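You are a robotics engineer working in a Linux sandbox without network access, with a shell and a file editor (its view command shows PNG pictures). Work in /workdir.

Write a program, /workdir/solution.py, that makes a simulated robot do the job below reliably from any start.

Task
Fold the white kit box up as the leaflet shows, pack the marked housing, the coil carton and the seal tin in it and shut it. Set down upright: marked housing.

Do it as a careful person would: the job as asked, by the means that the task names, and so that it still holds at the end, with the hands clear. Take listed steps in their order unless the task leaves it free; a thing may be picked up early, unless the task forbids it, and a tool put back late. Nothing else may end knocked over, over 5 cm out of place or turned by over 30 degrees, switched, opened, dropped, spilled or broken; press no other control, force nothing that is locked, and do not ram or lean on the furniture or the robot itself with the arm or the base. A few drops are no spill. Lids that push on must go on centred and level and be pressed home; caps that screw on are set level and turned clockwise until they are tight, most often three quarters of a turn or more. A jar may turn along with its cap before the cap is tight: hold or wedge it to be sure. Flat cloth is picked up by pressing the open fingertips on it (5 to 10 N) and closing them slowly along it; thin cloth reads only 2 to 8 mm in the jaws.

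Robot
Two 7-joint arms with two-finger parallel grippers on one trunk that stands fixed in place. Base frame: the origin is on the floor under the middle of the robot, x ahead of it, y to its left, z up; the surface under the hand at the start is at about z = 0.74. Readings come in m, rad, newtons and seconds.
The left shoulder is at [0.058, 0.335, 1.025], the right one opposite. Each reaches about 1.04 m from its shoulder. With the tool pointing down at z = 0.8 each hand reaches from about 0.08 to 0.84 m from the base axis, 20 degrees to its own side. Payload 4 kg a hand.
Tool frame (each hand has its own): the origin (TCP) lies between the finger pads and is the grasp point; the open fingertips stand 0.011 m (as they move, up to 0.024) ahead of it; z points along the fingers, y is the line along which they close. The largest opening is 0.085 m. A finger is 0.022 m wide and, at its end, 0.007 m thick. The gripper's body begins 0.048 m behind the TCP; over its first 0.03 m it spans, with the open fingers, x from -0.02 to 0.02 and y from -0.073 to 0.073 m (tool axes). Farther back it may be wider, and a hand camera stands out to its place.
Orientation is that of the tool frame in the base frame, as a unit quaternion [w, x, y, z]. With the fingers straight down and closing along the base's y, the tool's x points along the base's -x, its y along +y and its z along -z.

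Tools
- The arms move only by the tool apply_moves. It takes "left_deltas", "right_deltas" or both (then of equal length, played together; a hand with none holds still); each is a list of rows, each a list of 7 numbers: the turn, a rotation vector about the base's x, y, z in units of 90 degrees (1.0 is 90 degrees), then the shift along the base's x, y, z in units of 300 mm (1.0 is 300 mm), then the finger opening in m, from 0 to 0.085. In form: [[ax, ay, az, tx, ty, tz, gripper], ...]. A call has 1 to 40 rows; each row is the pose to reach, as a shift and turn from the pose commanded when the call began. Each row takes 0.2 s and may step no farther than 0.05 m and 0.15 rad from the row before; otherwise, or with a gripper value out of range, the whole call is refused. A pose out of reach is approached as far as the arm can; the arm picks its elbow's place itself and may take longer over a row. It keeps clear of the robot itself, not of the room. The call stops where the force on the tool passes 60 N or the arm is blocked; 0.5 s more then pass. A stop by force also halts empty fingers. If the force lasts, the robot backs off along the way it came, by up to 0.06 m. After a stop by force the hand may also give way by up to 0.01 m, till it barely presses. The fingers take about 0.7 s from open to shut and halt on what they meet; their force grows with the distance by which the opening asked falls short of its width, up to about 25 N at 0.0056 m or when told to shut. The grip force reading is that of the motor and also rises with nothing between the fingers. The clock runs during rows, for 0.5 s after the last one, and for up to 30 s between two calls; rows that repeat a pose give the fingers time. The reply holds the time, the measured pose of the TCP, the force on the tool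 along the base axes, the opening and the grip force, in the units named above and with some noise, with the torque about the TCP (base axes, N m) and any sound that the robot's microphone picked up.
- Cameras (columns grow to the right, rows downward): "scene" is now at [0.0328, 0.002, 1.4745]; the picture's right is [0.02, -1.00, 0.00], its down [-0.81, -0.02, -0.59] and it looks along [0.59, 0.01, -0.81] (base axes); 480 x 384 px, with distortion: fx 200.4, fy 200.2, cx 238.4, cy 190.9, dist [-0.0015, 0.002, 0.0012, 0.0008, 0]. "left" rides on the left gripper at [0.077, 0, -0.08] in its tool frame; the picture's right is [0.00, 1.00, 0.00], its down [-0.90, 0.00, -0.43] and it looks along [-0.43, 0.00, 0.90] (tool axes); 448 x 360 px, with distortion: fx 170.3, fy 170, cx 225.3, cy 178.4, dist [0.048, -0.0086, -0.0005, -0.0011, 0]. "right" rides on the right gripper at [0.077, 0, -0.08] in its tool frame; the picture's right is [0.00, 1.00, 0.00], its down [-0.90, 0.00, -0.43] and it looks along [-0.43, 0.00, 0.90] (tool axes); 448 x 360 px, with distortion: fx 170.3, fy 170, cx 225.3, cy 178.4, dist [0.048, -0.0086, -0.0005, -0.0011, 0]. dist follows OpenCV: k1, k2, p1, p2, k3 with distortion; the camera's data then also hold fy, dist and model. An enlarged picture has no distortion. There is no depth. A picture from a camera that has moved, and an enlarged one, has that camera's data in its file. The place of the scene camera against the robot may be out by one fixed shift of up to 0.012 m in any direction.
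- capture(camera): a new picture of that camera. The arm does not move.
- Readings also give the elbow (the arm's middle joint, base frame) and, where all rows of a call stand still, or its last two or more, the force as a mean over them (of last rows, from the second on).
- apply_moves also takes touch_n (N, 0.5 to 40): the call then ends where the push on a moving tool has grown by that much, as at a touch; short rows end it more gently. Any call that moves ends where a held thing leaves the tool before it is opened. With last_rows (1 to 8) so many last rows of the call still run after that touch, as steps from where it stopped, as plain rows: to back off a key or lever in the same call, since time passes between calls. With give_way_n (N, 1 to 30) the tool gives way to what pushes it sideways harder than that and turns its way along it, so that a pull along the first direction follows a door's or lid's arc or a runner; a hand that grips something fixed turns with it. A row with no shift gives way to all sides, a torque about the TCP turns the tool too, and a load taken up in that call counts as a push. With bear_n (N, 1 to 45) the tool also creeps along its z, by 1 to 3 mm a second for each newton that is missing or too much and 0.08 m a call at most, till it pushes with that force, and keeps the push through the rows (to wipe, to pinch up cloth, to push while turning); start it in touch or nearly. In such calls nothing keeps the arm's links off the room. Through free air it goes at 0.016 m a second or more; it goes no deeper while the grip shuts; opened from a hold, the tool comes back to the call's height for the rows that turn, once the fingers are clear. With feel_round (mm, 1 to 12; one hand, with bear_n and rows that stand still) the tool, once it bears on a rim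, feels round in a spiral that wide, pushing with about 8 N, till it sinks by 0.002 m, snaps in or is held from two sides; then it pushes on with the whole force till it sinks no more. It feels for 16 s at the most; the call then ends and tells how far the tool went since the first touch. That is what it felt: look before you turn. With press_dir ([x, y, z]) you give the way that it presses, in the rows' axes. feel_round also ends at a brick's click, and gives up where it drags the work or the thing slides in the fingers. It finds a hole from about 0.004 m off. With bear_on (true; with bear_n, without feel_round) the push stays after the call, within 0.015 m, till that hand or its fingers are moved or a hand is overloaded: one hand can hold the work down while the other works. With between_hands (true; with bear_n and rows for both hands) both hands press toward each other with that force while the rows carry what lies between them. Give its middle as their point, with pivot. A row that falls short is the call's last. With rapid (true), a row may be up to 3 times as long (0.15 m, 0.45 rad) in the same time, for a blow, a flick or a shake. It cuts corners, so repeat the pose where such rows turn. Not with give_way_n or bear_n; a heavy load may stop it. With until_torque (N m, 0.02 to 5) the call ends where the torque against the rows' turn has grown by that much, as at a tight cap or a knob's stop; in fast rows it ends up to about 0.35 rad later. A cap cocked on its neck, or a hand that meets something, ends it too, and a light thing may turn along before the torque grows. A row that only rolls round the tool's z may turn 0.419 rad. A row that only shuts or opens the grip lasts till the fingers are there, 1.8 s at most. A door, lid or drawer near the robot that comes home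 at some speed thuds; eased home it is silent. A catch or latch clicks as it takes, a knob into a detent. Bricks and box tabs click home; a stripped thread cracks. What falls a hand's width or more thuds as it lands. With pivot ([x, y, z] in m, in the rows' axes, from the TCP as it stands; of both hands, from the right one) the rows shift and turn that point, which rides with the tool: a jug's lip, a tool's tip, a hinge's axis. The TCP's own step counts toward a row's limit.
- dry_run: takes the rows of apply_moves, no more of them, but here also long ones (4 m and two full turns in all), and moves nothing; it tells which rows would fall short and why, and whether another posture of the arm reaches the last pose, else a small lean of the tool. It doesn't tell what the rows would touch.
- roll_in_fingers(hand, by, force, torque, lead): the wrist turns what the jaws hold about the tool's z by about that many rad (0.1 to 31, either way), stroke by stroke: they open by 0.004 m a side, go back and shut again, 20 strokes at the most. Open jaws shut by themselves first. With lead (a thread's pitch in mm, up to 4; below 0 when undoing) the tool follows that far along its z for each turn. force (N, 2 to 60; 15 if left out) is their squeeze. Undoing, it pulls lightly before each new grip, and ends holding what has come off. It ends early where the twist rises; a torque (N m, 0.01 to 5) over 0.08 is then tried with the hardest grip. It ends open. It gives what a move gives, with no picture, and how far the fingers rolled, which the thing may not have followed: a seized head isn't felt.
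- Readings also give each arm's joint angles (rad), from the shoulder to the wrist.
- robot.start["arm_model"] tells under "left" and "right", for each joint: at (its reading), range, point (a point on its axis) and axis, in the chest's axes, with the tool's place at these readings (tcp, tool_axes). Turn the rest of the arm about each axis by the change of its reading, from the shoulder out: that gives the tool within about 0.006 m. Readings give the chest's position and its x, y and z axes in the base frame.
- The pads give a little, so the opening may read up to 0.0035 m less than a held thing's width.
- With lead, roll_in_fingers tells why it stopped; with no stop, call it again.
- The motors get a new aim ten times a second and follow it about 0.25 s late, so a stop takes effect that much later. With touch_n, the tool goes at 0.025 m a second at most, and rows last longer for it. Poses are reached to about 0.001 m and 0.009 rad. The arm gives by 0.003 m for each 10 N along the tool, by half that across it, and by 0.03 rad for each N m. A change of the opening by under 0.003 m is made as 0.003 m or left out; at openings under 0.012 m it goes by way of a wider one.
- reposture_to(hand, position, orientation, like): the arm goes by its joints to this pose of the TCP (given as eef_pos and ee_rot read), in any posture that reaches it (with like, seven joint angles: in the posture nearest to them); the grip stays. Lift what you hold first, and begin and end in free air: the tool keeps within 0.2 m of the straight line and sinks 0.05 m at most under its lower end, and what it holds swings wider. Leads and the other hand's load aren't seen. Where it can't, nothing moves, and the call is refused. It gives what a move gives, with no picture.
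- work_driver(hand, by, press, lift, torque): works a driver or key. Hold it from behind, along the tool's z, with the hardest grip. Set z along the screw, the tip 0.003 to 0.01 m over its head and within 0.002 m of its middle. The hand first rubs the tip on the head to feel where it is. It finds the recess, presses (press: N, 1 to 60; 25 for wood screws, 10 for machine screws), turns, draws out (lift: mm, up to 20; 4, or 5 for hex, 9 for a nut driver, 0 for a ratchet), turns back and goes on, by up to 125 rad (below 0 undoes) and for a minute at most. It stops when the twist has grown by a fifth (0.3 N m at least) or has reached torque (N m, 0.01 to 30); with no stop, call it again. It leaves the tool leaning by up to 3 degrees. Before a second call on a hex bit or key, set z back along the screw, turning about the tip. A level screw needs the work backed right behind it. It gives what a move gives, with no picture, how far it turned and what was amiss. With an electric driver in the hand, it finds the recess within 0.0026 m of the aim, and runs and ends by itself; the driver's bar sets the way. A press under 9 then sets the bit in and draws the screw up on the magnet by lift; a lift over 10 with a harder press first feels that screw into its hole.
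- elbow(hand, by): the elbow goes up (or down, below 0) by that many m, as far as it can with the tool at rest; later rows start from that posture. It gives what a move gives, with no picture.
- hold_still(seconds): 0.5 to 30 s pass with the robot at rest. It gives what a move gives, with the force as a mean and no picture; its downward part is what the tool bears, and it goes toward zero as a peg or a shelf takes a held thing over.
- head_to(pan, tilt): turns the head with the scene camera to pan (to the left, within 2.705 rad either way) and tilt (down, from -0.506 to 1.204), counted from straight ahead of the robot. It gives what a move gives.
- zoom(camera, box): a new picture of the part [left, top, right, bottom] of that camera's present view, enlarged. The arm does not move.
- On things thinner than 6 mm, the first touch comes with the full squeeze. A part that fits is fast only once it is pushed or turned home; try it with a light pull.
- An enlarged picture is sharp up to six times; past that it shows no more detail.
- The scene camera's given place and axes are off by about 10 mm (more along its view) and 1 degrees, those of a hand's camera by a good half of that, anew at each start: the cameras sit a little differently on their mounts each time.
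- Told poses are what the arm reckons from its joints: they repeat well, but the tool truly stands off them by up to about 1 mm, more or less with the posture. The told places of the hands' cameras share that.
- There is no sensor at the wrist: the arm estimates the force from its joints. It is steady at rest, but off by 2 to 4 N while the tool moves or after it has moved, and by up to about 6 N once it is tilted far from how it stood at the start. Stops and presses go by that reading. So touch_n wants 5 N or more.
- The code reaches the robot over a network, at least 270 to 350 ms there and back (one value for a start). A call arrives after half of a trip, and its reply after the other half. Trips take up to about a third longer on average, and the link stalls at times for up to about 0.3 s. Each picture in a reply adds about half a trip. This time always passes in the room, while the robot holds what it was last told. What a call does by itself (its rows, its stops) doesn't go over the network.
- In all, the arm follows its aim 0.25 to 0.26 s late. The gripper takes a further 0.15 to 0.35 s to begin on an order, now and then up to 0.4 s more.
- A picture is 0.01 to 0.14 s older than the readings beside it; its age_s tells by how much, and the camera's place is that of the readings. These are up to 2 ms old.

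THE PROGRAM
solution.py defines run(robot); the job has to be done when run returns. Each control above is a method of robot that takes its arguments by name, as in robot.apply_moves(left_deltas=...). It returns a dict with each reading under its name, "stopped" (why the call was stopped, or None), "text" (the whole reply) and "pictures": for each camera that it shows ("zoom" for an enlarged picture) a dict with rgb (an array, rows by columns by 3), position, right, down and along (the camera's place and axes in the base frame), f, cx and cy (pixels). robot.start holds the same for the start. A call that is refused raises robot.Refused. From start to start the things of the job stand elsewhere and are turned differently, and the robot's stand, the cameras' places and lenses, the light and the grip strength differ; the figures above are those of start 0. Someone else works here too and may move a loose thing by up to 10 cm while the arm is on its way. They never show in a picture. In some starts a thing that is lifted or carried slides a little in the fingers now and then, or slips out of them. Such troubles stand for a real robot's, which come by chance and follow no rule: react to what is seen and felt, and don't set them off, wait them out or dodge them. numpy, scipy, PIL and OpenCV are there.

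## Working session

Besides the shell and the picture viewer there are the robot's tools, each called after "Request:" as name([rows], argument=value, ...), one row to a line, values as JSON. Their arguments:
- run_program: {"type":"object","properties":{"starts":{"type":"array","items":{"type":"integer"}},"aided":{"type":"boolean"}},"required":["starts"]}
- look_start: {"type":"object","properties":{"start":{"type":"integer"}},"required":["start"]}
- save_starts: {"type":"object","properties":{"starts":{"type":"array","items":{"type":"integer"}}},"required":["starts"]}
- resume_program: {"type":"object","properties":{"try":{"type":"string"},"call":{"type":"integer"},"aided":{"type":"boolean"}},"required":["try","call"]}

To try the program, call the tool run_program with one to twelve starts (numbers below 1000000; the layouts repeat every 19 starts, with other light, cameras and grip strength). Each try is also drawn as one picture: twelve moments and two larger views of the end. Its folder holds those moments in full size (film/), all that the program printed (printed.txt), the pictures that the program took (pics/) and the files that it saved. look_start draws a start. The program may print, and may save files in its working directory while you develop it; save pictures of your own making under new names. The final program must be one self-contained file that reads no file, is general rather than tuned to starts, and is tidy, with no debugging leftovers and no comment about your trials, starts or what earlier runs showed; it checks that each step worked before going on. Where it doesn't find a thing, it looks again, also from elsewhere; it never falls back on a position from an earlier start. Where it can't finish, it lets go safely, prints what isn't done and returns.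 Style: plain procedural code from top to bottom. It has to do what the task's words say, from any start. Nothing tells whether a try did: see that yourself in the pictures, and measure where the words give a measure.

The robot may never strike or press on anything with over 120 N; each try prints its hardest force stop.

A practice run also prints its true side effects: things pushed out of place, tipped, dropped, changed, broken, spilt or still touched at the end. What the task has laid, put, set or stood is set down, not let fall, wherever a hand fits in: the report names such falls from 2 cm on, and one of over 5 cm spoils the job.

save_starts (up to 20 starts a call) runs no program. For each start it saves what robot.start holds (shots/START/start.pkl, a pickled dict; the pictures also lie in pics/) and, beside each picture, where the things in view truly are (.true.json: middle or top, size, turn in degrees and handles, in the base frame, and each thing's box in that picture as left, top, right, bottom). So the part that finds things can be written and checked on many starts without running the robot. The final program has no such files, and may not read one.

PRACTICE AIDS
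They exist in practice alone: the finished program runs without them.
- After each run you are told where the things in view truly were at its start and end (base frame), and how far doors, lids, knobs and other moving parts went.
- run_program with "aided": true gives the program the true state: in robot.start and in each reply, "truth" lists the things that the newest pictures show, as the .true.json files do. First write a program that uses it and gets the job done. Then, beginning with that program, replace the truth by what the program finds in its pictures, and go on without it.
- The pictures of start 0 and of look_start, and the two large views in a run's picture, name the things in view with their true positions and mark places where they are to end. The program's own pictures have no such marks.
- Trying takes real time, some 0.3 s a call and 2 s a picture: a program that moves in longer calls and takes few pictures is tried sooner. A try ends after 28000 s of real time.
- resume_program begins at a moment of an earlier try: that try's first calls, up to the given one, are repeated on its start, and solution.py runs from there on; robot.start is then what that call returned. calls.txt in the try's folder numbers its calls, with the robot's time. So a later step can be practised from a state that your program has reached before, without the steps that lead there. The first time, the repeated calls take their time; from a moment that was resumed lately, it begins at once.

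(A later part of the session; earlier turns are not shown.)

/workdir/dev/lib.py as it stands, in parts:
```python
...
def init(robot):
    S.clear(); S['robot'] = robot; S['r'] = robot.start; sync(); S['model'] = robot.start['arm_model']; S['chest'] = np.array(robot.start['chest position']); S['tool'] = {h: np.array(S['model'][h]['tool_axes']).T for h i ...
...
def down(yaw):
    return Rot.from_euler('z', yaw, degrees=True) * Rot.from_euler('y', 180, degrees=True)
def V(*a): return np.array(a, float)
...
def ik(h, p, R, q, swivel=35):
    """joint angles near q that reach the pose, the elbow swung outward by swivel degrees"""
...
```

```bash
cd /workdir; cat dev/top.py dev/layout.py geo.py | head -150; python3 - <<'E'
import json,pickle
s=pickle.load(open('shots/12/start.pkl','rb'))
print([k for k in s]); print({k:v for k,v in s['pictures']['scene'].items() if k!='rgb'})
for t in json.load(open('shots/12/pics/000_scene.true.json'))['things']: print(t)
E
cat runs/035_start12/log.txt | cut -c1-220; ls runs
```

```text
import pickle,cv2,numpy as np
I=[]
for s in range(19):
    p=pickle.load(open(f'shots/{s}/start.pkl','rb'))['pictures']['scene']
    Y,X=np.meshgrid(np.arange(0.7,-0.4,-0.003),np.arange(0.95,0.1,-0.003))
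    D=np.stack([X,Y,X*0+0.74],-1)-p['position']; z=D@p['along']
    im=cv2.remap(p['rgb'][...,::-1].copy(),(p['cx']+p['f']*(D@p['right'])/z).astype('f'),(p['cy']+p['f']*(D@p['down'])/z).astype('f'),cv2.INTER_CUBIC)
    for x in np.arange(0.2,0.9,0.1): cv2.line(im,(0,int((0.95-x)/0.003)),(15,int((0.95-x)/0.003)),(0,255,255)); cv2.putText(im,'%.1f'%x,(16,int((0.95-x)/0.003)+3),0,0.3,(0,255,255))
    for y in np.arange(-0.3,0.7,0.1): cv2.line(im,(int((0.7-y)/0.003),272),(int((0.7-y)/0.003),283),(0,255,255) if abs(y)>0.01 else (0,0,255))
    cv2.putText(im,str(s),(330,20),0,0.7,(0,255,0),2); I.append(im)
I.append(I[0]*0)
cv2.imwrite('pics/a.png',np.vstack([np.hstack(I[r*5:r*5+5]) for r in range(4)]))
import numpy as np
from scipy.optimize import differential_evolution
def rot(a): a=np.radians(a); return np.array([[np.cos(a),-np.sin(a)],[np.sin(a),np.cos(a)]])
def sd_rect(P,c,a,l,w,r=0):
    q=np.abs((P-c)@rot(a))-[l/2-r,w/2-r]
    return np.linalg.norm(np.maximum(q,0),axis=1)+np.minimum(q.max(1),0)-r
def outline(c,a,l,w,r=0):
    if r: t=np.linspace(0,2*np.pi,24); return c+r*np.c_[np.cos(t),np.sin(t)]
    t=np.linspace(-.5,.5,7); P=np.r_[np.c_[t*l,t*0+w/2],np.c_[t*l,t*0-w/2],np.c_[t*0+l/2,t*w],np.c_[t*0-l/2,t*w]]
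    return c+P@rot(a).T
IT=[(60,28,0,32,13),(50,36,0,30,15),(48,48,24,21,7)]  # length,width,round,height,fingertip height
def ext(h): return 13.5+max(0,h-6)*17.5/39 if h>0 else -1e3
def clear(v,show=False):
    out=[]
    for i,(l,w,r,H,tz) in enumerate(IT):
        c,a=v[3*i:3*i+2],v[3*i+2]; O=outline(c,a,l,w,r)
        out+=[71-np.abs(O[:,0]).max(), O[:,1].min()+44, 52-O[:,1].max()]
        g=w+6
        F=outline(c,a,24,g+2*ext(43-tz))
        out+=[79-np.abs(F[:,0]).max(), F[:,1].min()+53, 56-F[:,1].max()]
        for j in range(i):
            l2,w2,r2,H2,_=IT[j]; c2,a2=v[3*j:3*j+2],v[3*j+2]
            out.append(min(sd_rect(O,c2,a2,l2,w2,r2).min(),sd_rect(outline(c2,a2,l2,w2,r2),c,a,l,w,r).min()))
            F=outline(c,a,24,g+2*ext(H2-tz))
            out.append(min(sd_rect(F,c2,a2,l2,w2,r2).min(),sd_rect(outline(c2,a2,l2,w2,r2),c,a,24,g+2*ext(H2-tz)).min()))
    if show: print(np.round(out,1))
    return min(out)
if __name__=='__main__':
  for seed in range(6):
    R=differential_evolution(lambda v:-clear(v),[(-55,55),(-30,35),(0,180)]*3,seed=seed,maxiter=250,popsize=12,tol=1e-4,polish=False)
    print(round(-R.fun,1),np.round(R.x)); 
import json,glob,numpy as np
from collections import defaultdict
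D=defaultdict(list)
for s in range(19):
    th={}
    for c in ['scene','left','right']:
        for t in json.load(open(f'shots/{s}/pics/000_{c}.true.json'))['things']:
            th[t['name']]=t
    b=th['white kit box']; a=np.radians(b['yaw']); c=np.array(b['centre'])
    R=np.array([[np.cos(a),-np.sin(a),0],[np.sin(a),np.cos(a),0],[0,0,1]])
    for n,t in th.items():
        if 'moves' in t:
            h=t.get('handles',[[np.nan]*3])[0]
            D[n].append(np.r_[(np.array(t['centre'])-c)@R*1000,(np.array(t['pivot'])-c)@R*1000,np.array(t['axis'])@R,(np.array(h)-c)@R*1000, t['shut_open']])
np.set_printoptions(precision=1,suppress=True,linewidth=200)
for n in sorted(D):
    A=np.array(D[n]); m=A.mean(0)
    print(f'{n[14:]:16s}',len(A),'centre',m[:2],'pivot',m[3:5],'axis',m[6:8],'handle',m[9:11],m[12:], 'sd',A.std(0)[3:5])
['stopped', 'text', 't', 'left_eef_pos', 'left_ee_rot', 'left_wrist_force', 'left_torque', 'left_gripper_width', 'left_grasp_force', 'left_joint angles', 'left_elbow', 'right_eef_pos', 'right_ee_rot', 'right_wrist_force', 'right_torque', 'right_gripper_width', 'right_grasp_force', 'right_joint angles', 'right_elbow', 'chest position', 'chest axes', 'head pan, tilt', 'pictures', 'arm_model']
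{'position': array([0.0237, 0.0063, 1.4657]), 'right': array([ 0.0781, -0.9969,  0.    ]), 'down': array([-0.8643, -0.0677, -0.4983]), 'along': array([ 0.4968,  0.0389, -0.867 ]), 'f': 202.4, 'cx': 238.4, 'cy': 190.9, 'fy': 202.1, 'dist': array([-0.0015,  0.002 ,  0.0012,  0.0008,  0.    ]), 'model': 'radial', 'age_s': 0.044}
{'name': 'white kit box', 'centre': [0.454, 0.152, 0.741], 'size': [0.163, 0.123, 0.003], 'yaw': -3.0, 'tilt': 0, 'foot_top_z': [0.74, 0.743], 'box': [196, 163, 233, 199]}
{'name': 'marked housing', 'centre': [0.461, -0.198, 0.756], 'size': [0.06, 0.028, 0.032], 'yaw': 101.0, 'tilt': 0, 'foot_top_z': [0.74, 0.772], 'box': [292, 178, 309, 189]}
{'name': 'white kit box inside', 'top': [0.454, 0.153, 0.743], 'size': [0.136, 0.086], 'yaw': -3.0}
{'name': 'coil carton', 'centre': [0.374, -0.121, 0.755], 'size': [0.05, 0.036, 0.03], 'yaw': 73.0, 'tilt': 0, 'foot_top_z': [0.74, 0.77], 'box': [274, 193, 290, 208]}
{'name': 'seal tin', 'centre': [0.57, -0.194, 0.75], 'size': [0.048, 0.048, 0.021], 'yaw': -49.0, 'tilt': 0, 'foot_top_z': [0.74, 0.761], 'box': [292, 156, 304, 167]}
{'name': 'white kit box right side', 'centre': [0.557, 0.147, 0.741], 'moves': 'turns', 'axis': [-0.05, -1.0, 0.0], 'pivot': [0.536, 0.148, 0.741], 'now': 0.0, 'shut_open': [90.0, 0.0], 'box': [206, 155, 234, 166]}
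{'name': 'white kit box right front ear', 'centre': [0.553, 0.062, 0.741], 'handles': [[0.548, 0.041, 0.741]], 'moves': 'turns', 'axis': [-1.0, 0.05, 0.0], 'pivot': [0.555, 0.089, 0.741], 'now': -0.0, 'shut_open': [90.0, 0.0], 'box': [232, 158, 246, 167]}
{'name': 'white kit box front wall', 'centre': [0.45, 0.069, 0.741], 'moves': 'turns', 'axis': [-1.0, 0.05, 0.0], 'pivot': [0.451, 0.09, 0.741], 'now': -0.0, 'shut_open': [90.0, 0.0], 'box': [227, 166, 243, 201]}
{'name': 'white kit box right back ear', 'centre': [0.561, 0.229, 0.741], 'handles': [[0.558, 0.248, 0.741]], 'moves': 'turns', 'axis': [1.0, -0.05, 0.0], 'pivot': [0.561, 0.205, 0.741], 'now': 0.0, 'shut_open': [90.0, 0.0], 'box': [195, 155, 208, 163]}
{'name': 'white kit box wall top', 'centre': [0.449, 0.044, 0.741], 'moves': 'turns', 'axis': [-1.0, 0.05, 0.0], 'pivot': [0.449, 0.047, 0.741], 'now': -0.0, 'shut_open': [90.0, 0.0], 'box': [238, 167, 244, 200]}
{'name': 'white kit box back wall', 'centre': [0.458, 0.235, 0.741], 'moves': 'turns', 'axis': [1.0, -0.05, 0.0], 'pivot': [0.457, 0.213, 0.741], 'now': -0.0, 'shut_open': [90.0, 0.0], 'box': [186, 162, 205, 196]}
{'name': 'white kit box inner wall', 'centre': [0.448, 0.019, 0.741], 'handles': [[0.447, 0.006, 0.741]], 'moves': 'turns', 'axis': [-1.0, 0.05, 0.0], 'pivot': [0.449, 0.041, 0.741], 'now': 0.0, 'shut_open': [90.0, 0.0], 'box': [239, 167, 254, 201]}
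{'name': 'white kit box left side', 'centre': [0.351, 0.157, 0.741], 'moves': 'turns', 'axis': [0.05, 1.0, 0.0], 'pivot': [0.373, 0.156, 0.741], 'now': 0.0, 'shut_open': [90.0, 0.0], 'box': [195, 196, 226, 209]}
{'name': 'leaflet', 'centre': [0.769, 0.034, 0.873], 'size': [0.42, 0.193, 0.265], 'yaw': -96.0, 'tilt': 0, 'foot_top_z': [0.74, 1.005], 'box': [201, 64, 308, 148]}
{'name': 'white kit box right lid wing', 'centre': [0.555, 0.311, 0.741], 'handles': [[0.566, 0.32, 0.741]], 'moves': 'turns', 'axis': [-0.05, -1.0, 0.0], 'pivot': [0.539, 0.309, 0.741], 'now': 0.0, 'shut_open': [90.0, 0.0], 'box': [171, 154, 194, 163]}
{'name': 'white kit box left front ear', 'centre': [0.347, 0.072, 0.741], 'handles': [[0.355, 0.05, 0.741]], 'moves': 'turns', 'axis': [-1.0, 0.05, 0.0], 'pivot': [0.348, 0.099, 0.741], 'now': -0.0, 'shut_open': [90.0, 0.0], 'box': [225, 200, 240, 209]}
start | t266 Ls=89 Rs=89 LBe=88 RBe=88 T=82 I=97 Fl=58 Lw=102 Rw=102 box 0,0,2 -6 | L 19.8,223.7,83.7 F1,-0,-1 g24.0 R -17.8,154.9,4.2 F-0,-4,25 g0.0 
press right f0 0.3 f 10.8 d 7.0 k 1.55 -> 26.7
lid down | t278 Ls=89 Rs=89 LFe=91 F=91 T=82 I=97 Fl=58 Lw=102 Rw=102 box 0,0,1 -6 | L -0.1,199.0,20.4 F1,-0,1 g60.1 R 0.9,-57.3,46.8 F-2,-6,27 g0.0 
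lid push | t279 Ls=89 Rs=89 LFe=91 F=91 T=82 I=97 B=2 Lid=2 Fl=58 Lw=102 Rw=102 box 0,0,1 -6 | L 0.0,190.3,20.9 F1,6,0 g61.2 R 1.0,-57.3,46.8 F-1,-7,27 g0.0 
lid arc | t281 Ls=89 Rs=89 LFe=91 F=91 T=82 I=97 B=9 Lid=8 Fl=58 Lw=102 Rw=102 box 0,0,1 -6 | L 0.2,182.6,47.8 F1,1,-1 g60.5 R 1.0,-57.3,46.8 F-1,-6,26 g0.0 
lid arc | t282 Ls=89 Rs=89 LFe=91 F=91 T=82 I=97 B=19 Lid=12 Fl=58 Lw=102 Rw=102 box 0,0,2 -6 tilt1 | L 0.4,169.9,82.0 F1,0,-3 g60.1 R 1.2,-57.6,46.8 F-1,-7,27 g0.0 
lid rel | t288 Ls=89 Rs=89 LFe=91 LBe=88 RBe=88 F=91 T=82 I=97 B=5 Fl=56 box 0,1,1 -6 | L 0.4,257.7,131.2 F1,-0,1 g60.1 R 1.3,-56.9,46.8 F-1,-5,26 g0.0 
lid ready | t290 Ls=89 Rs=89 LFe=91 RBe=88 F=91 T=82 I=97 Fl=56 Lw=102 Rw=102 box 1,1,1 -6 | L -0.3,262.0,10.4 F1,0,2 g0.0 R 1.3,-56.9,46.7 F-1,-5,26 g0.0 
lid under | t292 Ls=89 Rs=89 LFe=91 RBe=88 F=91 T=82 I=97 Lid=3 Fl=59 Lw=102 Rw=102 box 1,1,1 -6 | L 0.3,213.6,9.5 F1,1,-0 g0.0 R 1.4,-57.0,46.7 F-1,-5,26 g0.0 
lid up 10 | t294 Ls=89 Rs=89 LFe=91 F=91 T=82 I=97 B=20 Lid=10 Fl=57 Lw=102 Rw=102 box 1,1,2 -6 tilt1 | L 0.1,194.6,52.5 F0,1,-1 g0.0 R 1.5,-57.5,46.6 F-1,-5,26 g0.0 
lid up 30 | t295 Ls=89 Rs=89 LFe=91 F=91 T=82 I=97 B=38 Lid=12 Fl=57 Lw=102 Rw=102 box 1,1,2 -6 tilt1 | L -0.3,164.1,92.7 F-0,0,-1 g0.0 R 1.6,-57.3,46.6 F-0,-6,27 g0.0 
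lid up 60 | t297 Ls=89 Rs=89 LFe=91 F=91 T=82 I=97 B=71 Lid=9 Fl=57 Lw=102 Rw=102 box 1,1,2 -6 | L 0.1,98.2,136.6 F1,2,-0 g0.0 R 1.6,-56.8,46.5 F-1,-4,26 g0.0 
lid up 92 | t299 Ls=89 Rs=89 LFe=91 F=91 T=82 I=97 B=91 Lid=27 Fl=57 Lw=102 Rw=102 box 1,1,2 -6 tilt1 | L -0.3,18.5,132.4 F1,2,0 g0.0 R 1.7,-57.1,46.5 F-1,-4,27 g0.0 
held | t304 Ls=89 Rs=89 LFe=91 F=91 T=82 I=97 B=91 Lid=28 Fl=57 Lw=102 Rw=102 box 1,2,2 -6 | L -0.3,18.7,132.6 F1,2,0 g0.0 R 1.8,-56.7,46.5 F-0,-4,27 g0.0 
lid slide | t306 LFe=91 LBe=90 RBe=90 F=91 T=82 I=97 B=91 Lid=31 Fl=57 Lw=102 Rw=102 box 1,2,1 -6 | L 0.2,30.7,102.4 F1,2,2 g0.0 R 1.8,-56.3,46.5 F-1,-3,27 g0.0 
opened | t308 LFe=91 LBe=90 RBe=90 F=91 T=82 I=97 B=91 Lid=32 Fl=57 Lw=102 Rw=102 box 1,2,1 -6 | L 0.3,59.0,74.8 F1,1,2 g81.2 R 1.9,-56.2,46.5 F-1,-4,26 g0.0 
lid 52 | t310 LFe=91 LBe=90 RBe=90 F=91 T=82 I=97 B=91 Lid=51 Fl=57 Lw=102 Rw=102 box 0,0,1 -6 | L 0.2,34.8,62.5 F1,1,2 g80.7 R 1.2,-58.4,46.5 F-1,-3,26 g0.0 
lifted | t311 LFe=90 LBe=90 RBe=90 F=89 T=81 I=98 B=91 Lid=51 Fl=57 Lw=102 Rw=102 box 0,-1,1 -6 | L 0.4,34.1,62.3 F1,-0,3 g81.2 R -0.4,-60.9,57.8 F0,-1,0 g0.0 
out | t313 LFe=90 LBe=90 RBe=90 F=89 T=81 I=98 B=91 Lid=52 Fl=57 Lw=102 Rw=102 box 0,-1,1 -6 | L 0.4,34.2,62.1 F1,-0,2 g81.2 R 0.1,-96.5,62.7 F1,0,0 g0.0 
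creep | t316 LFe=90 LBe=90 RBe=90 F=89 T=81 I=98 B=91 Lid=52 Fl=57 Lw=102 Rw=102 box 0,-1,1 -6 | L 0.4,34.2,62.2 F2,-0,2 g81.2 R 0.2,-96.4,62.5 F1,0,0 g0.0 
lid low | t317 LFe=90 LBe=90 RBe=90 F=89 T=81 I=98 B=91 Lid=63 Fl=57 Lw=102 Rw=102 box 0,-5,1 -6 | L 0.1,31.1,55.7 F0,-0,1 g80.7 R 0.2,-96.4,62.5 F0,-0,0 g0.0 
flap in -72 | t319 Rs=89 LFe=90 LBe=90 RBe=90 F=89 T=81 I=98 B=90 Lid=63 Fl=58 Lw=102 Rw=102 box 0,-5,1 -6 | L 0.3,31.2,56.1 F-0,-0,2 g81.2 R 0.0,-84.0,60.0 F1,-2,-0 g0.0 
flap in -64 | t321 Rs=89 LFe=90 LBe=90 RBe=90 F=89 T=81 I=98 B=90 Lid=62 Fl=76 Lw=102 Rw=102 box 0,-5,1 -6 | L 0.8,31.4,56.7 F-0,1,3 g81.2 R 0.8,-76.0,53.0 F1,-2,0 g0.0 
flap in -56 | t322 Rs=89 LFe=90 LBe=89 RBe=89 F=89 T=81 I=98 B=89 Lid=63 Fl=89 Lw=102 Rw=102 box 1,-5,1 -6 | L 0.9,31.5,57.4 F-0,2,4 g81.6 R 0.7,-68.4,48.6 F1,-3,1 g0.0 
flap in -46 | t323 Rs=89 LFe=90 LBe=89 RBe=89 F=89 T=81 I=98 B=86 Lid=66 Fl=102 Lw=102 Rw=102 box 0,-4,1 -6 | L 1.0,31.6,57.9 F-0,1,4 g82.5 R 0.3,-59.1,47.5 F2,-4,0 g0.0 
flap down 72 | t325 Ls=89 LFe=90 LBe=89 RBe=89 F=89 T=81 I=98 B=85 Lid=75 Fl=107 Lw=102 Rw=102 box 0,-3,1 -6 | L 0.8,30.0,52.2 F0,1,3 g82.1 R -0.0,-57.9,47.9 F2,-3,1 g0.0 
flap down 79 | t326 Rs=89 LFe=90 LBe=89 RBe=89 F=89 T=81 I=98 B=86 Lid=82 Fl=100 Lw=102 Rw=102 box 0,1,1 -6 | L 0.7,28.8,45.9 F0,2,4 g82.7 R 0.3,-58.8,47.7 F1,-3,0 g0.0 
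flap left | t328 Ls=89 Rs=89 LBe=89 RBe=89 F=89 T=81 I=98 B=86 Lid=83 Fl=92 Lw=102 Rw=102 box 0,-7,1 -7 | L 0.7,27.5,44.8 F1,0,2 g80.7 R 0.2,-111.6,68.7 F1,-1,0 g0.0 
home 85 | t329 Ls=89 Rs=89 LBe=89 RBe=89 F=89 T=81 I=98 B=87 Lid=88 Fl=90 Lw=101 Rw=101 box 0,-7,1 -7 | L 0.2,27.2,39.1 F-0,-1,3 g81.2 R 0.1,-111.3,68.6 F0,-1,-0 g0.0 
home 90 | t330 Ls=89 Rs=89 LBe=90 RBe=90 F=89 T=81 I=98 B=87 Lid=92 Fl=87 Lw=101 Rw=101 box 0,-7,1 -7 | L 0.6,26.6,34.2 F-1,-1,4 g81.2 R 0.1,-111.3,68.6 F0,-1,-0 g0.0 
home 94 | t332 Ls=90 Rs=90 LBe=91 RBe=91 F=89 T=81 I=98 B=88 Lid=95 Fl=85 Lw=101 Rw=101 box 0,-7,1 -7 | L 0.9,26.1,29.8 F-0,-0,6 g81.6 R 0.1,-111.3,68.6 F0,-1,-0 g0.0 
held | t338 Ls=90 Rs=90 LBe=90 RBe=90 F=89 T=81 I=98 B=88 Lid=95 Fl=85 Lw=101 Rw=101 box 0,-7,1 -7 | L 0.8,26.2,29.7 F0,0,6 g81.6 R 0.1,-111.3,68.6 F0,-1,0 g0.0 
eased | t340 Ls=90 Rs=90 LBe=90 RBe=90 F=89 T=81 I=98 B=87 Lid=95 Fl=84 Lw=101 Rw=101 box 0,-6,1 -7 | L 0.2,33.0,39.6 F1,-1,-0 g80.7 R 0.2,-111.3,68.6 F0,-1,-0 g0.0 
left off | t342 Ls=90 LFe=90 LBe=90 RBe=90 F=89 T=81 I=98 B=87 Lid=95 Fl=84 Lw=101 Rw=101 box 0,-6,1 -7 | L 0.5,62.7,110.0 F1,-2,0 g80.7 R 0.2,-111.3,68.6 F0,-1,-0 g0.0 
later | t353 Ls=90 LFe=90 LBe=90 RBe=90 F=89 T=81 I=98 B=87 Lid=95 Fl=84 Lw=101 Rw=101 box 0,-6,1 -7 | L 0.5,62.6,109.7 F1,-2,0 g80.7 R 0.2,-111.3,68.6 F0,-1,0 g0.0 
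002_start2
003_start12
004_start12
005_start12
006_start12
007_start12
008_start12
009_start12
010_start12
011_start12
012_start12
013_start12
014_start12
015_start12
016_start12
017_start12
018_start12
019_start12
020_start12
021_start12
022_start12
023_start12
024_start12
025_start12
026_start12
027_start12
028_start12
029_start12
030_start12
031_start12
032_start12
033_start12
034_start12
035_start12
```

View /workdir/start0/pics/000_scene.png

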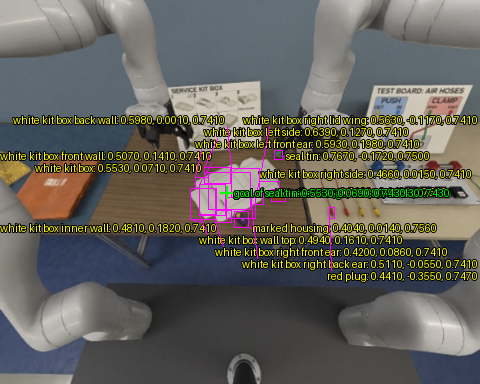

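```bash
cd /workdir; python3 dev/top.py; python3 - <<'E'
import json,pickle,numpy as np
for s in range(19):
    st=pickle.load(open(f'shots/{s}/start.pkl','rb'))
    P=st['pictures']
    th={}
    for c in ['scene','left','right']:
        for t in json.load(open(f'shots/{s}/pics/000_{c}.true.json'))['things']: th[t['name']]=t
    f=lambda n:'%d,%d,%d'%(th[n]['centre'][0]*1000,th[n]['centre'][1]*1000,th[n]['yaw']) if n in th else '-'
    print(s,[P[c]['f'] for c in P],np.round(st['head pan, tilt'],2),'box',f('white kit box'),'h',f('marked housing'),'c',f('coil carton'),'t',f('seal tin'),'leaf',f('leaflet'))
E
cat runs/035_start12/pics/*zoom.json | head -c 900
```

```text
0 [200.4, 170.3, 170.3] [0.02 0.94] box 553,71,-147 h 404,14,-137 c 516,-140,95 t 767,-172,-65 leaf -
1 [186.0, 170.3, 170.3] [0.1  1.09] box 336,71,-6 h 577,-8,-132 c 602,-106,51 t 266,-133,29 leaf 757,202,-85
2 [213.7, 170.3, 170.3] [-0.14  1.14] box 402,226,-9 h 545,-5,-150 c 263,18,80 t 271,-143,60 leaf 695,298,-85
3 [192.0, 170.3, 170.3] [0.15 1.04] box 500,157,58 h 450,-111,-99 c 543,-172,-146 t 335,-75,-152 leaf -
4 [251.8, 170.3, 170.3] [0.02 1.12] box 477,155,5 h 575,-140,162 c 451,-230,41 t 350,-223,73 leaf 775,87,-86
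5 [210.2, 170.3, 170.3] [-0.28  0.95] box 502,44,-126 h 545,-213,-53 c 663,-235,-30 t 441,-263,55 leaf -
6 [227.5, 170.3, 170.3] [0.23 1.01] box 400,190,38 h 641,-87,68 c 563,-47,69 t 446,-70,-101 leaf -
7 [188.6, 170.3, 170.3] [0.37 1.13] box 388,206,20 h 345,-37,142 c 253,61,-116 t 575,-82,-62 leaf 725,228,-101
8 [210.2, 170.3, 170.3] [-0.01  1.08] box 376,166,175 h 296,-182,-79 c 518,-124,-56 t 439,-143,-28 leaf 696,180,-103
9 [238.1, 170.3, 170.3] [0.05 1.08] box 458,259,-13 h 495,-148,-162 c 524,-39,77 t 377,44,-128 leaf -
10 [239.1, 170.3, 170.3] [0.25 1.05] box 396,129,-2 h 517,-22,-158 c 625,-94,-75 t 287,-56,-16 leaf 763,189,-94
11 [206.0, 170.3, 170.3] [0.02 0.86] box 595,200,174 h 618,-145,75 c 535,-207,162 t 758,-102,20 leaf -
12 [202.4, 170.3, 170.3] [0.08 1.05] box 454,152,-3 h 461,-198,101 c 374,-121,73 t 570,-194,-49 leaf 769,34,-96
13 [210.4, 170.3, 170.3] [-0.2   1.05] box 398,152,21 h 637,-66,129 c 490,-106,-169 t 405,-111,32 leaf 773,239,-87
14 [219.4, 170.3, 170.3] [0.33 1.2 ] box 363,138,-11 h 266,-67,-124 c 356,-143,-89 t 500,-79,-103 leaf 711,123,-98
15 [205.6, 170.3, 170.3] [-0.09  0.96] box 504,144,-15 h 576,-134,166 c 414,-126,-100 t 707,-68,133 leaf -
16 [224.3, 170.3, 170.3] [-0.02  1.07] box 393,183,24 h 458,-136,-149 c 315,-153,-74 t 460,-35,-164 leaf -
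17 [246.3, 170.3, 170.3] [-0.26  1.15] box 437,82,18 h 539,-159,108 c 449,-184,-101 t 314,-163,-126 leaf 759,83,-96
18 [241.4, 170.3, 170.3] [-0.    1.05] box 459,200,-5 h 507,-115,-57 c 270,-120,-31 t 331,0,54 leaf 721,223,-91
{"position": [0.0237, 0.0063, 1.4657], "right": [0.0777, -0.997, 0.0], "down": [-0.8643, -0.0673, -0.4984], "along": [0.4969, 0.0387, -0.867], "f": 969.0, "cx": 357.1, "cy": 254.1, "age_s": 0.019}{"position": [0.0237, 0.0062, 1.4657], "right": [0.0777, -0.997, 0.0], "down": [-0.8643, -0.0673, -0.4984], "along": [0.4969, 0.0387, -0.867], "f": 969.0, "cx": 357.1, "cy": 254.1, "age_s": 0.026}{"position": [0.0238, 0.0062, 1.4657], "right": [0.0777, -0.997, 0.0], "down": [-0.8644, -0.0673, -0.4983], "along": [0.4968, 0.0387, -0.867], "f": 806.9, "cx": 361.4, "cy": 227.7, "age_s": 0.02}
```

View /workdir/pics/a.png

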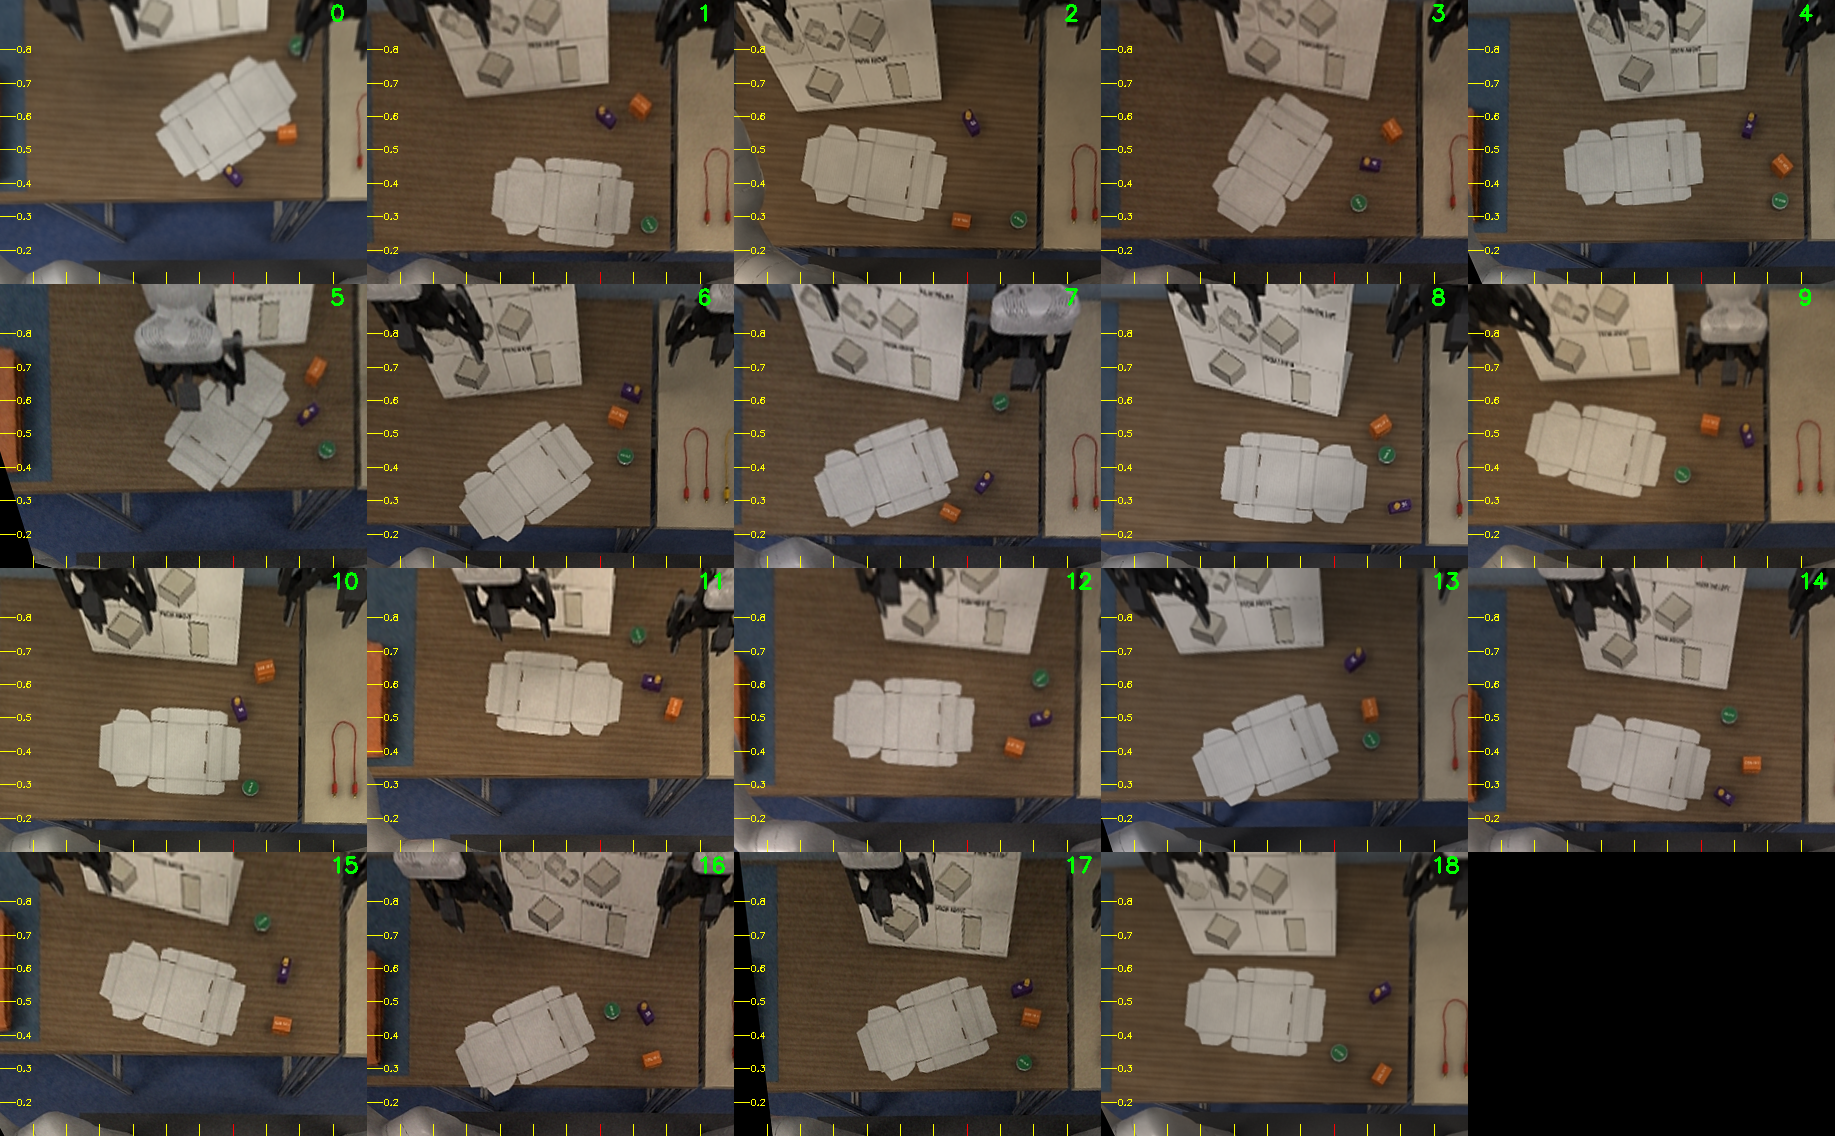

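```bash
cd /workdir; cat runs/*/log.txt | grep -E 'NOTE|KEY' | sed -E 's/[0-9.]+/N/g' | sort | uniq -c | sort -rn | head -30 | cut -c1-500; ls runs/035_start12/pics; head -5 runs/035_start12/calls.txt; grep -h 'stopped' runs/*/calls.txt | cut -c1-300 | sed -E 's/[0-9.]+/N/g' | sort | uniq -c | head
python3 - <<'E'
import cv2,glob,numpy as np
F=[sorted(glob.glob(f'runs/{r:03d}_start12/pics/*zoom.png'))[k] for r,k in ((20,-1),(27,-1),(31,-1),(35,-1))]
I=[cv2.resize(cv2.imread(f),(800,640),interpolation=cv2.INTER_CUBIC) for f in F]
cv2.imwrite('pics/a.png',np.vstack([np.hstack(I[:2]),np.hstack(I[2:])]))
E
```

```text
      3    KEY stopped in row N (left hand) the held thing left the tool; the commanded pose is now the measured one
      2    KEY stopped in row N (right hand) the held thing left the tool; the commanded pose is now the measured one
      2    KEY right_mean force [-N, -N, N]
      2    KEY left_mean force [N, -N, N]
      1    KEY right hand out of reach, approached as far as the arm can row N (row N: joint N at its end (N is at the shoulder); short by N m and N rad)
      1    KEY heard click, click
196_scene.json
196_scene.png
197_zoom.json
197_zoom.png
204_zoom.json
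204_zoom.png
214_zoom.json
214_zoom.png
1 3.1 s apply_moves
2 4.5 s apply_moves
3 6.3 s apply_moves
4 8.0 s apply_moves
5 9.0 s apply_moves
```

View /workdir/pics/a.png

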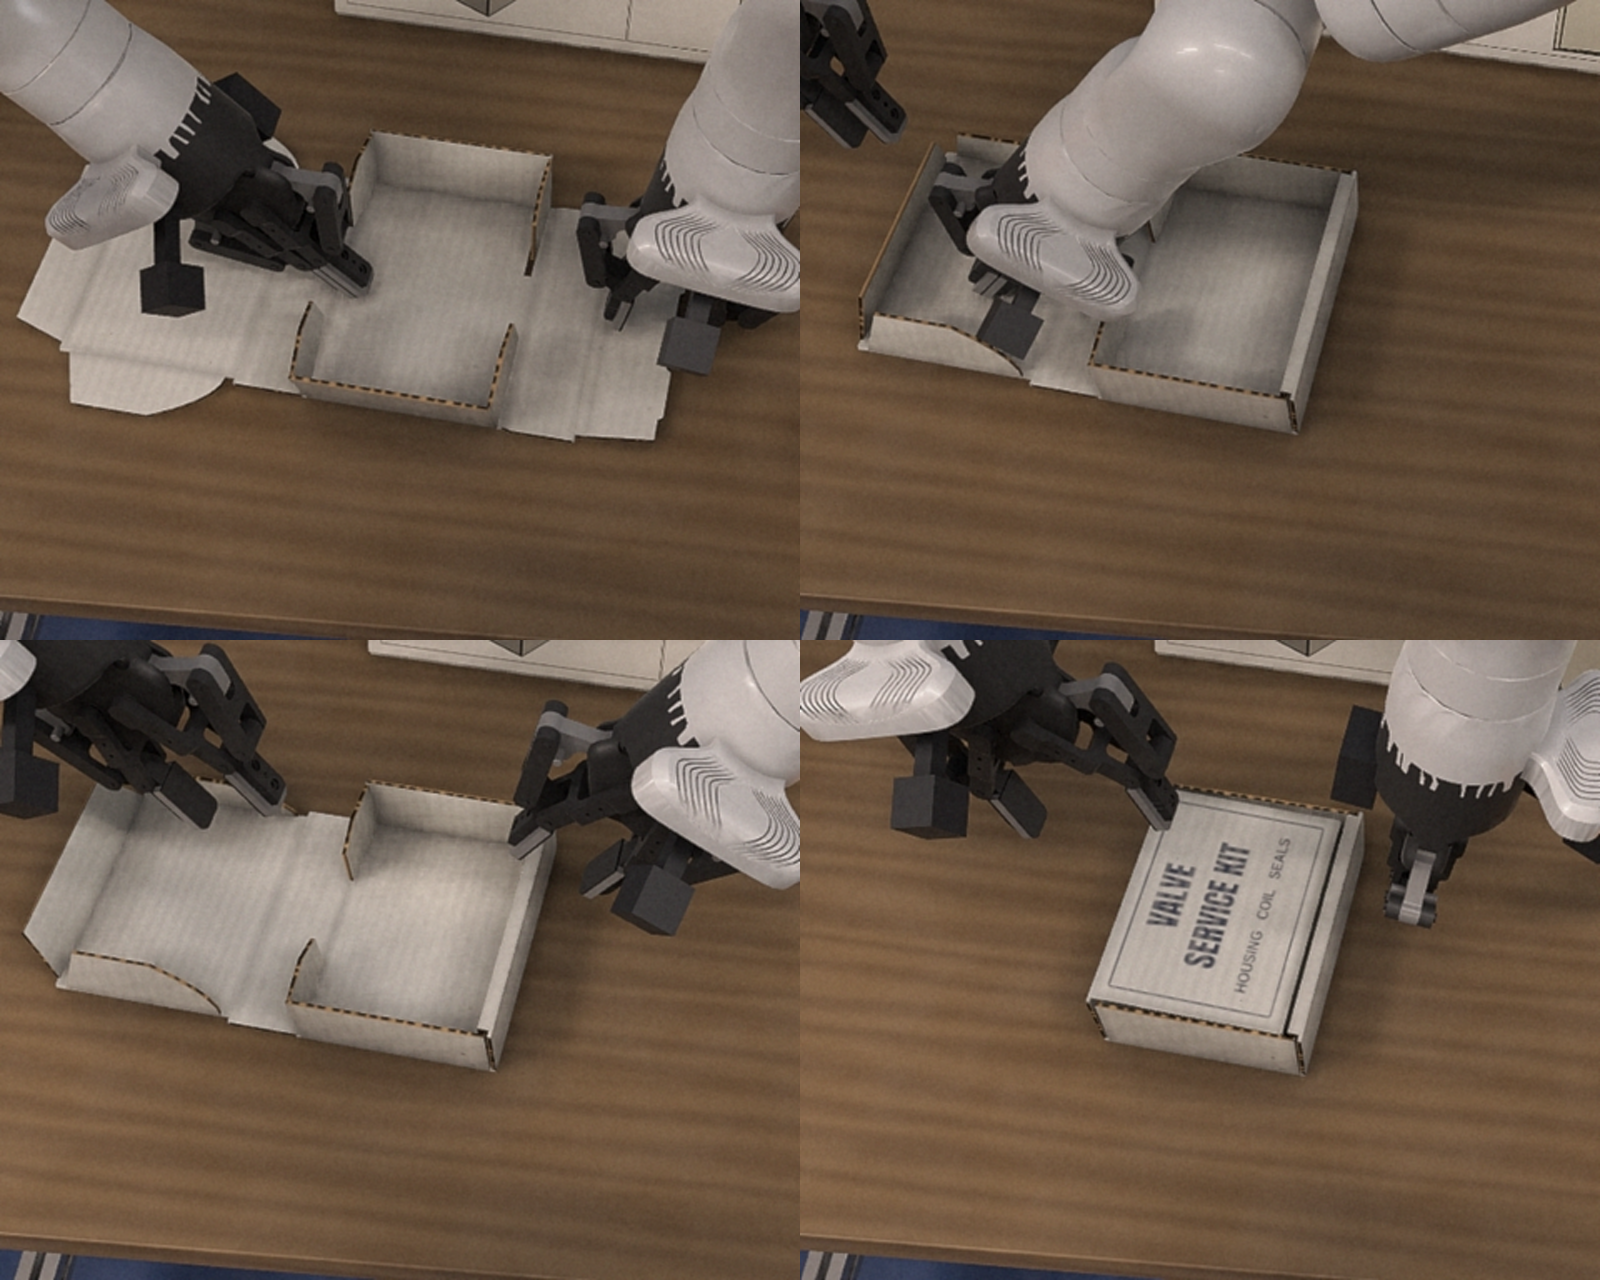

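```bash
cd /workdir; python3 - <<'E'
import json,pickle,numpy as np
np.set_printoptions(precision=2,suppress=True,linewidth=200)
for s in range(19):
    st=pickle.load(open(f'shots/{s}/start.pkl','rb'))
    th={}
    for c in ['scene','left','right']:
        for t in json.load(open(f'shots/{s}/pics/000_{c}.true.json'))['things']: th[t['name']]=t
    print(s,*[np.array(st[h+k]) for h in('left','right') for k in('_eef_pos','_joint angles')],np.array(st['left_ee_rot'])[[0,1,3]].max(),[(n[:12],t['centre'][1],t.get('size')) for n,t in th.items() if 'centre' in t and t['centre'][1]>0.5 and 'kit' not in n])
E
grep -h -o 'g[0-9.]* stopped.*' runs/*/log.txt | sort | uniq | head -5; grep -h -oE 'g[0-9.]+ [a-z].*$' runs/*/log.txt | sed -E 's/^g[0-9.]+ //' | sort | uniq -c | head
python3 - <<'E'
import sys; sys.path.insert(0,'/workdir/dev')
from lib import *
import pickle
class R: start=pickle.load(open('/workdir/shots/12/start.pkl','rb'))
init(R)
print(ik('left',V(.33,.48,1.0),down(0),[-0.44,0.59,-1.19,1.39,0.55,1.52,2.42],25))
print(ik('right',V(.33,-.42,1.0),down(0),[-0.09,0.33,-0.74,1.46,0.22,1.44,2.48],25))
E
```

```text
0 [0.5  0.22 1.05] [-0.44  0.59 -1.19  1.39  0.55  1.52  2.42] [ 0.43 -0.15  1.08] [-0.09  0.33 -0.74  1.46  0.22  1.44  2.48] 0.0 []
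1 [0.48 0.25 1.05] [-0.47  0.47 -1.02  1.48  0.4   1.42  2.58] [ 0.44 -0.14  1.06] [-0.04  0.35 -0.72  1.49  0.23  1.39  2.46] 0.0 []
2 [0.52 0.38 0.99] [ 0.59  0.64  1.23  1.53 -0.61  1.4  -2.47] [ 0.52 -0.16  1.  ] [-0.03  0.55 -0.65  1.38  0.34  1.32  2.51] 0.001 []
3 [0.5  0.22 1.05] [-0.14  0.4  -0.58  1.4   0.22  1.41  2.7 ] [ 0.49 -0.23  1.02] [-0.43  0.58 -1.13  1.48  0.53  1.41  2.43] 0.0 []
4 [0.53 0.1  1.02] [ 0.15  0.61 -0.57  1.19  0.32  1.44  2.46] [ 0.42 -0.19  1.07] [-0.27  0.28 -0.85  1.56  0.21  1.4   2.55] 0.0 []
5 [0.37 0.05 1.04] [ 0.68  0.28 -0.07  1.54  0.02  1.32  2.39] [ 0.43 -0.33  1.07] [ 2.11 -0.62  1.45  1.65  0.62  1.58  2.46] 0.0 []
6 [0.47 0.28 1.04] [-0.62  0.47 -1.12  1.56  0.43  1.38  2.6 ] [ 0.51 -0.18  0.99] [-0.17  0.56 -0.79  1.45  0.41  1.29  2.48] 0.001 []
7 [0.46 0.28 1.07] [-0.43  0.31 -0.75  1.49  0.22  1.43  2.82] [ 0.37 -0.04  1.05] [ 0.63  0.29 -0.15  1.51  0.05  1.34  2.36] 0.002 []
8 [0.51 0.19 1.03] [-0.13  0.5  -0.73  1.38  0.33  1.39  2.55] [ 0.44 -0.14  1.05] [-0.03  0.36 -0.69  1.51  0.23  1.36  2.46] 0.001 []
9 [0.45 0.3  1.05] [-0.79  0.52 -1.35  1.59  0.51  1.44  2.55] [ 0.46 -0.06  0.98] [ 0.38  0.49 -0.35  1.46  0.17  1.22  2.39] 0.001 []
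10 [0.5  0.21 1.  ] [-0.24  0.5  -0.78  1.51  0.36  1.27  2.56] [ 0.44 -0.12  1.07] [ 0.05  0.36 -0.64  1.4   0.21  1.45  2.45] 0.0 []
11 [0.52 0.16 1.01] [-0.04  0.54 -0.64  1.37  0.32  1.34  2.53] [ 0.51 -0.19  0.98] [-0.22  0.57 -0.85  1.49  0.44  1.28  2.46] 0.001 []
12 [0.53 0.13 0.98] [ 0.06  0.59 -0.59  1.36  0.33  1.29  2.48] [ 0.47 -0.28  1.01] [-0.7   0.69 -1.45  1.61  0.69  1.46  2.33] 0.001 []
13 [0.52 0.29 0.97] [-0.43  0.57 -0.84  1.52  0.44  1.24  2.67] [ 0.49 -0.24  1.05] [-0.48  0.54 -1.13  1.46  0.48  1.45  2.49] 0.002 []
14 [0.51 0.2  0.98] [-0.15  0.53 -0.7   1.51  0.35  1.24  2.54] [ 0.42 -0.18  1.07] [-0.25  0.29 -0.84  1.53  0.22  1.41  2.53] 0.001 []
15 [0.55 0.3  0.99] [-0.58  0.84 -1.35  1.38  0.82  1.53  2.43] [ 0.49 -0.24  1.03] [-0.46  0.55 -1.11  1.48  0.49  1.41  2.48] 0.002 []
16 [0.49 0.23 0.99] [-0.51  0.7  -1.3   1.57  0.69  1.4   2.3 ] [ 0.51 -0.18  0.98] [-0.17  0.58 -0.8   1.48  0.42  1.27  2.46] 0.002 []
17 [0.53 0.14 0.97] [ 0.05  0.59 -0.58  1.38  0.33  1.27  2.48] [ 0.46 -0.29  1.03] [-0.74  0.68 -1.49  1.61  0.68  1.49  2.36] 0.0 []
18 [0.56 0.28 0.97] [-0.45  0.76 -1.08  1.37  0.67  1.4   2.52] [ 0.51 -0.19  0.98] [-0.18  0.58 -0.81  1.49  0.43  1.26  2.46] 0.0 []
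g0.0 stopped in row 1 (left hand): the force on the tool changed by as much as was asked; the commanded pose now lies on the row's line, as far along as the tool got
g0.0 stopped in row 1 (right hand): the force on the tool changed by as much as was asked; the commanded pose now lies on the row's line, as far along as the tool got
g0.0 stopped in row 3 (left hand): the held thing left the tool; 
g31.9 stopped in row 6 (right hand): the held thing left the tool;
g39.2 stopped in row 3 (right hand): the held thing left the tool;
      1 stopped in row 1 (left hand): the force on the tool changed by as much as was asked; the commanded pose now lies on the row's line, as far along as the tool got
      2 stopped in row 1 (right hand): the force on the tool changed by as much as was asked; the commanded pose now lies on the row's line, as far along as the tool got
      2 stopped in row 3 (left hand): the held thing left the tool; 
      1 stopped in row 3 (right hand): the held thing left the tool;
      1 stopped in row 5 (left hand): the held thing left the tool; 
      1 stopped in row 6 (right hand): the held thing left the tool;
(array([-1.6556,  0.3337, -1.4366,  1.9292,  0.3573,  1.189 , -3.0528]), np.float64(1.6583927761415751e-06))
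(array([-1.6342,  0.3225, -1.5996,  1.9893,  0.3493,  1.184 ,  3.0379]), np.float64(0.00010183201728391042))
```

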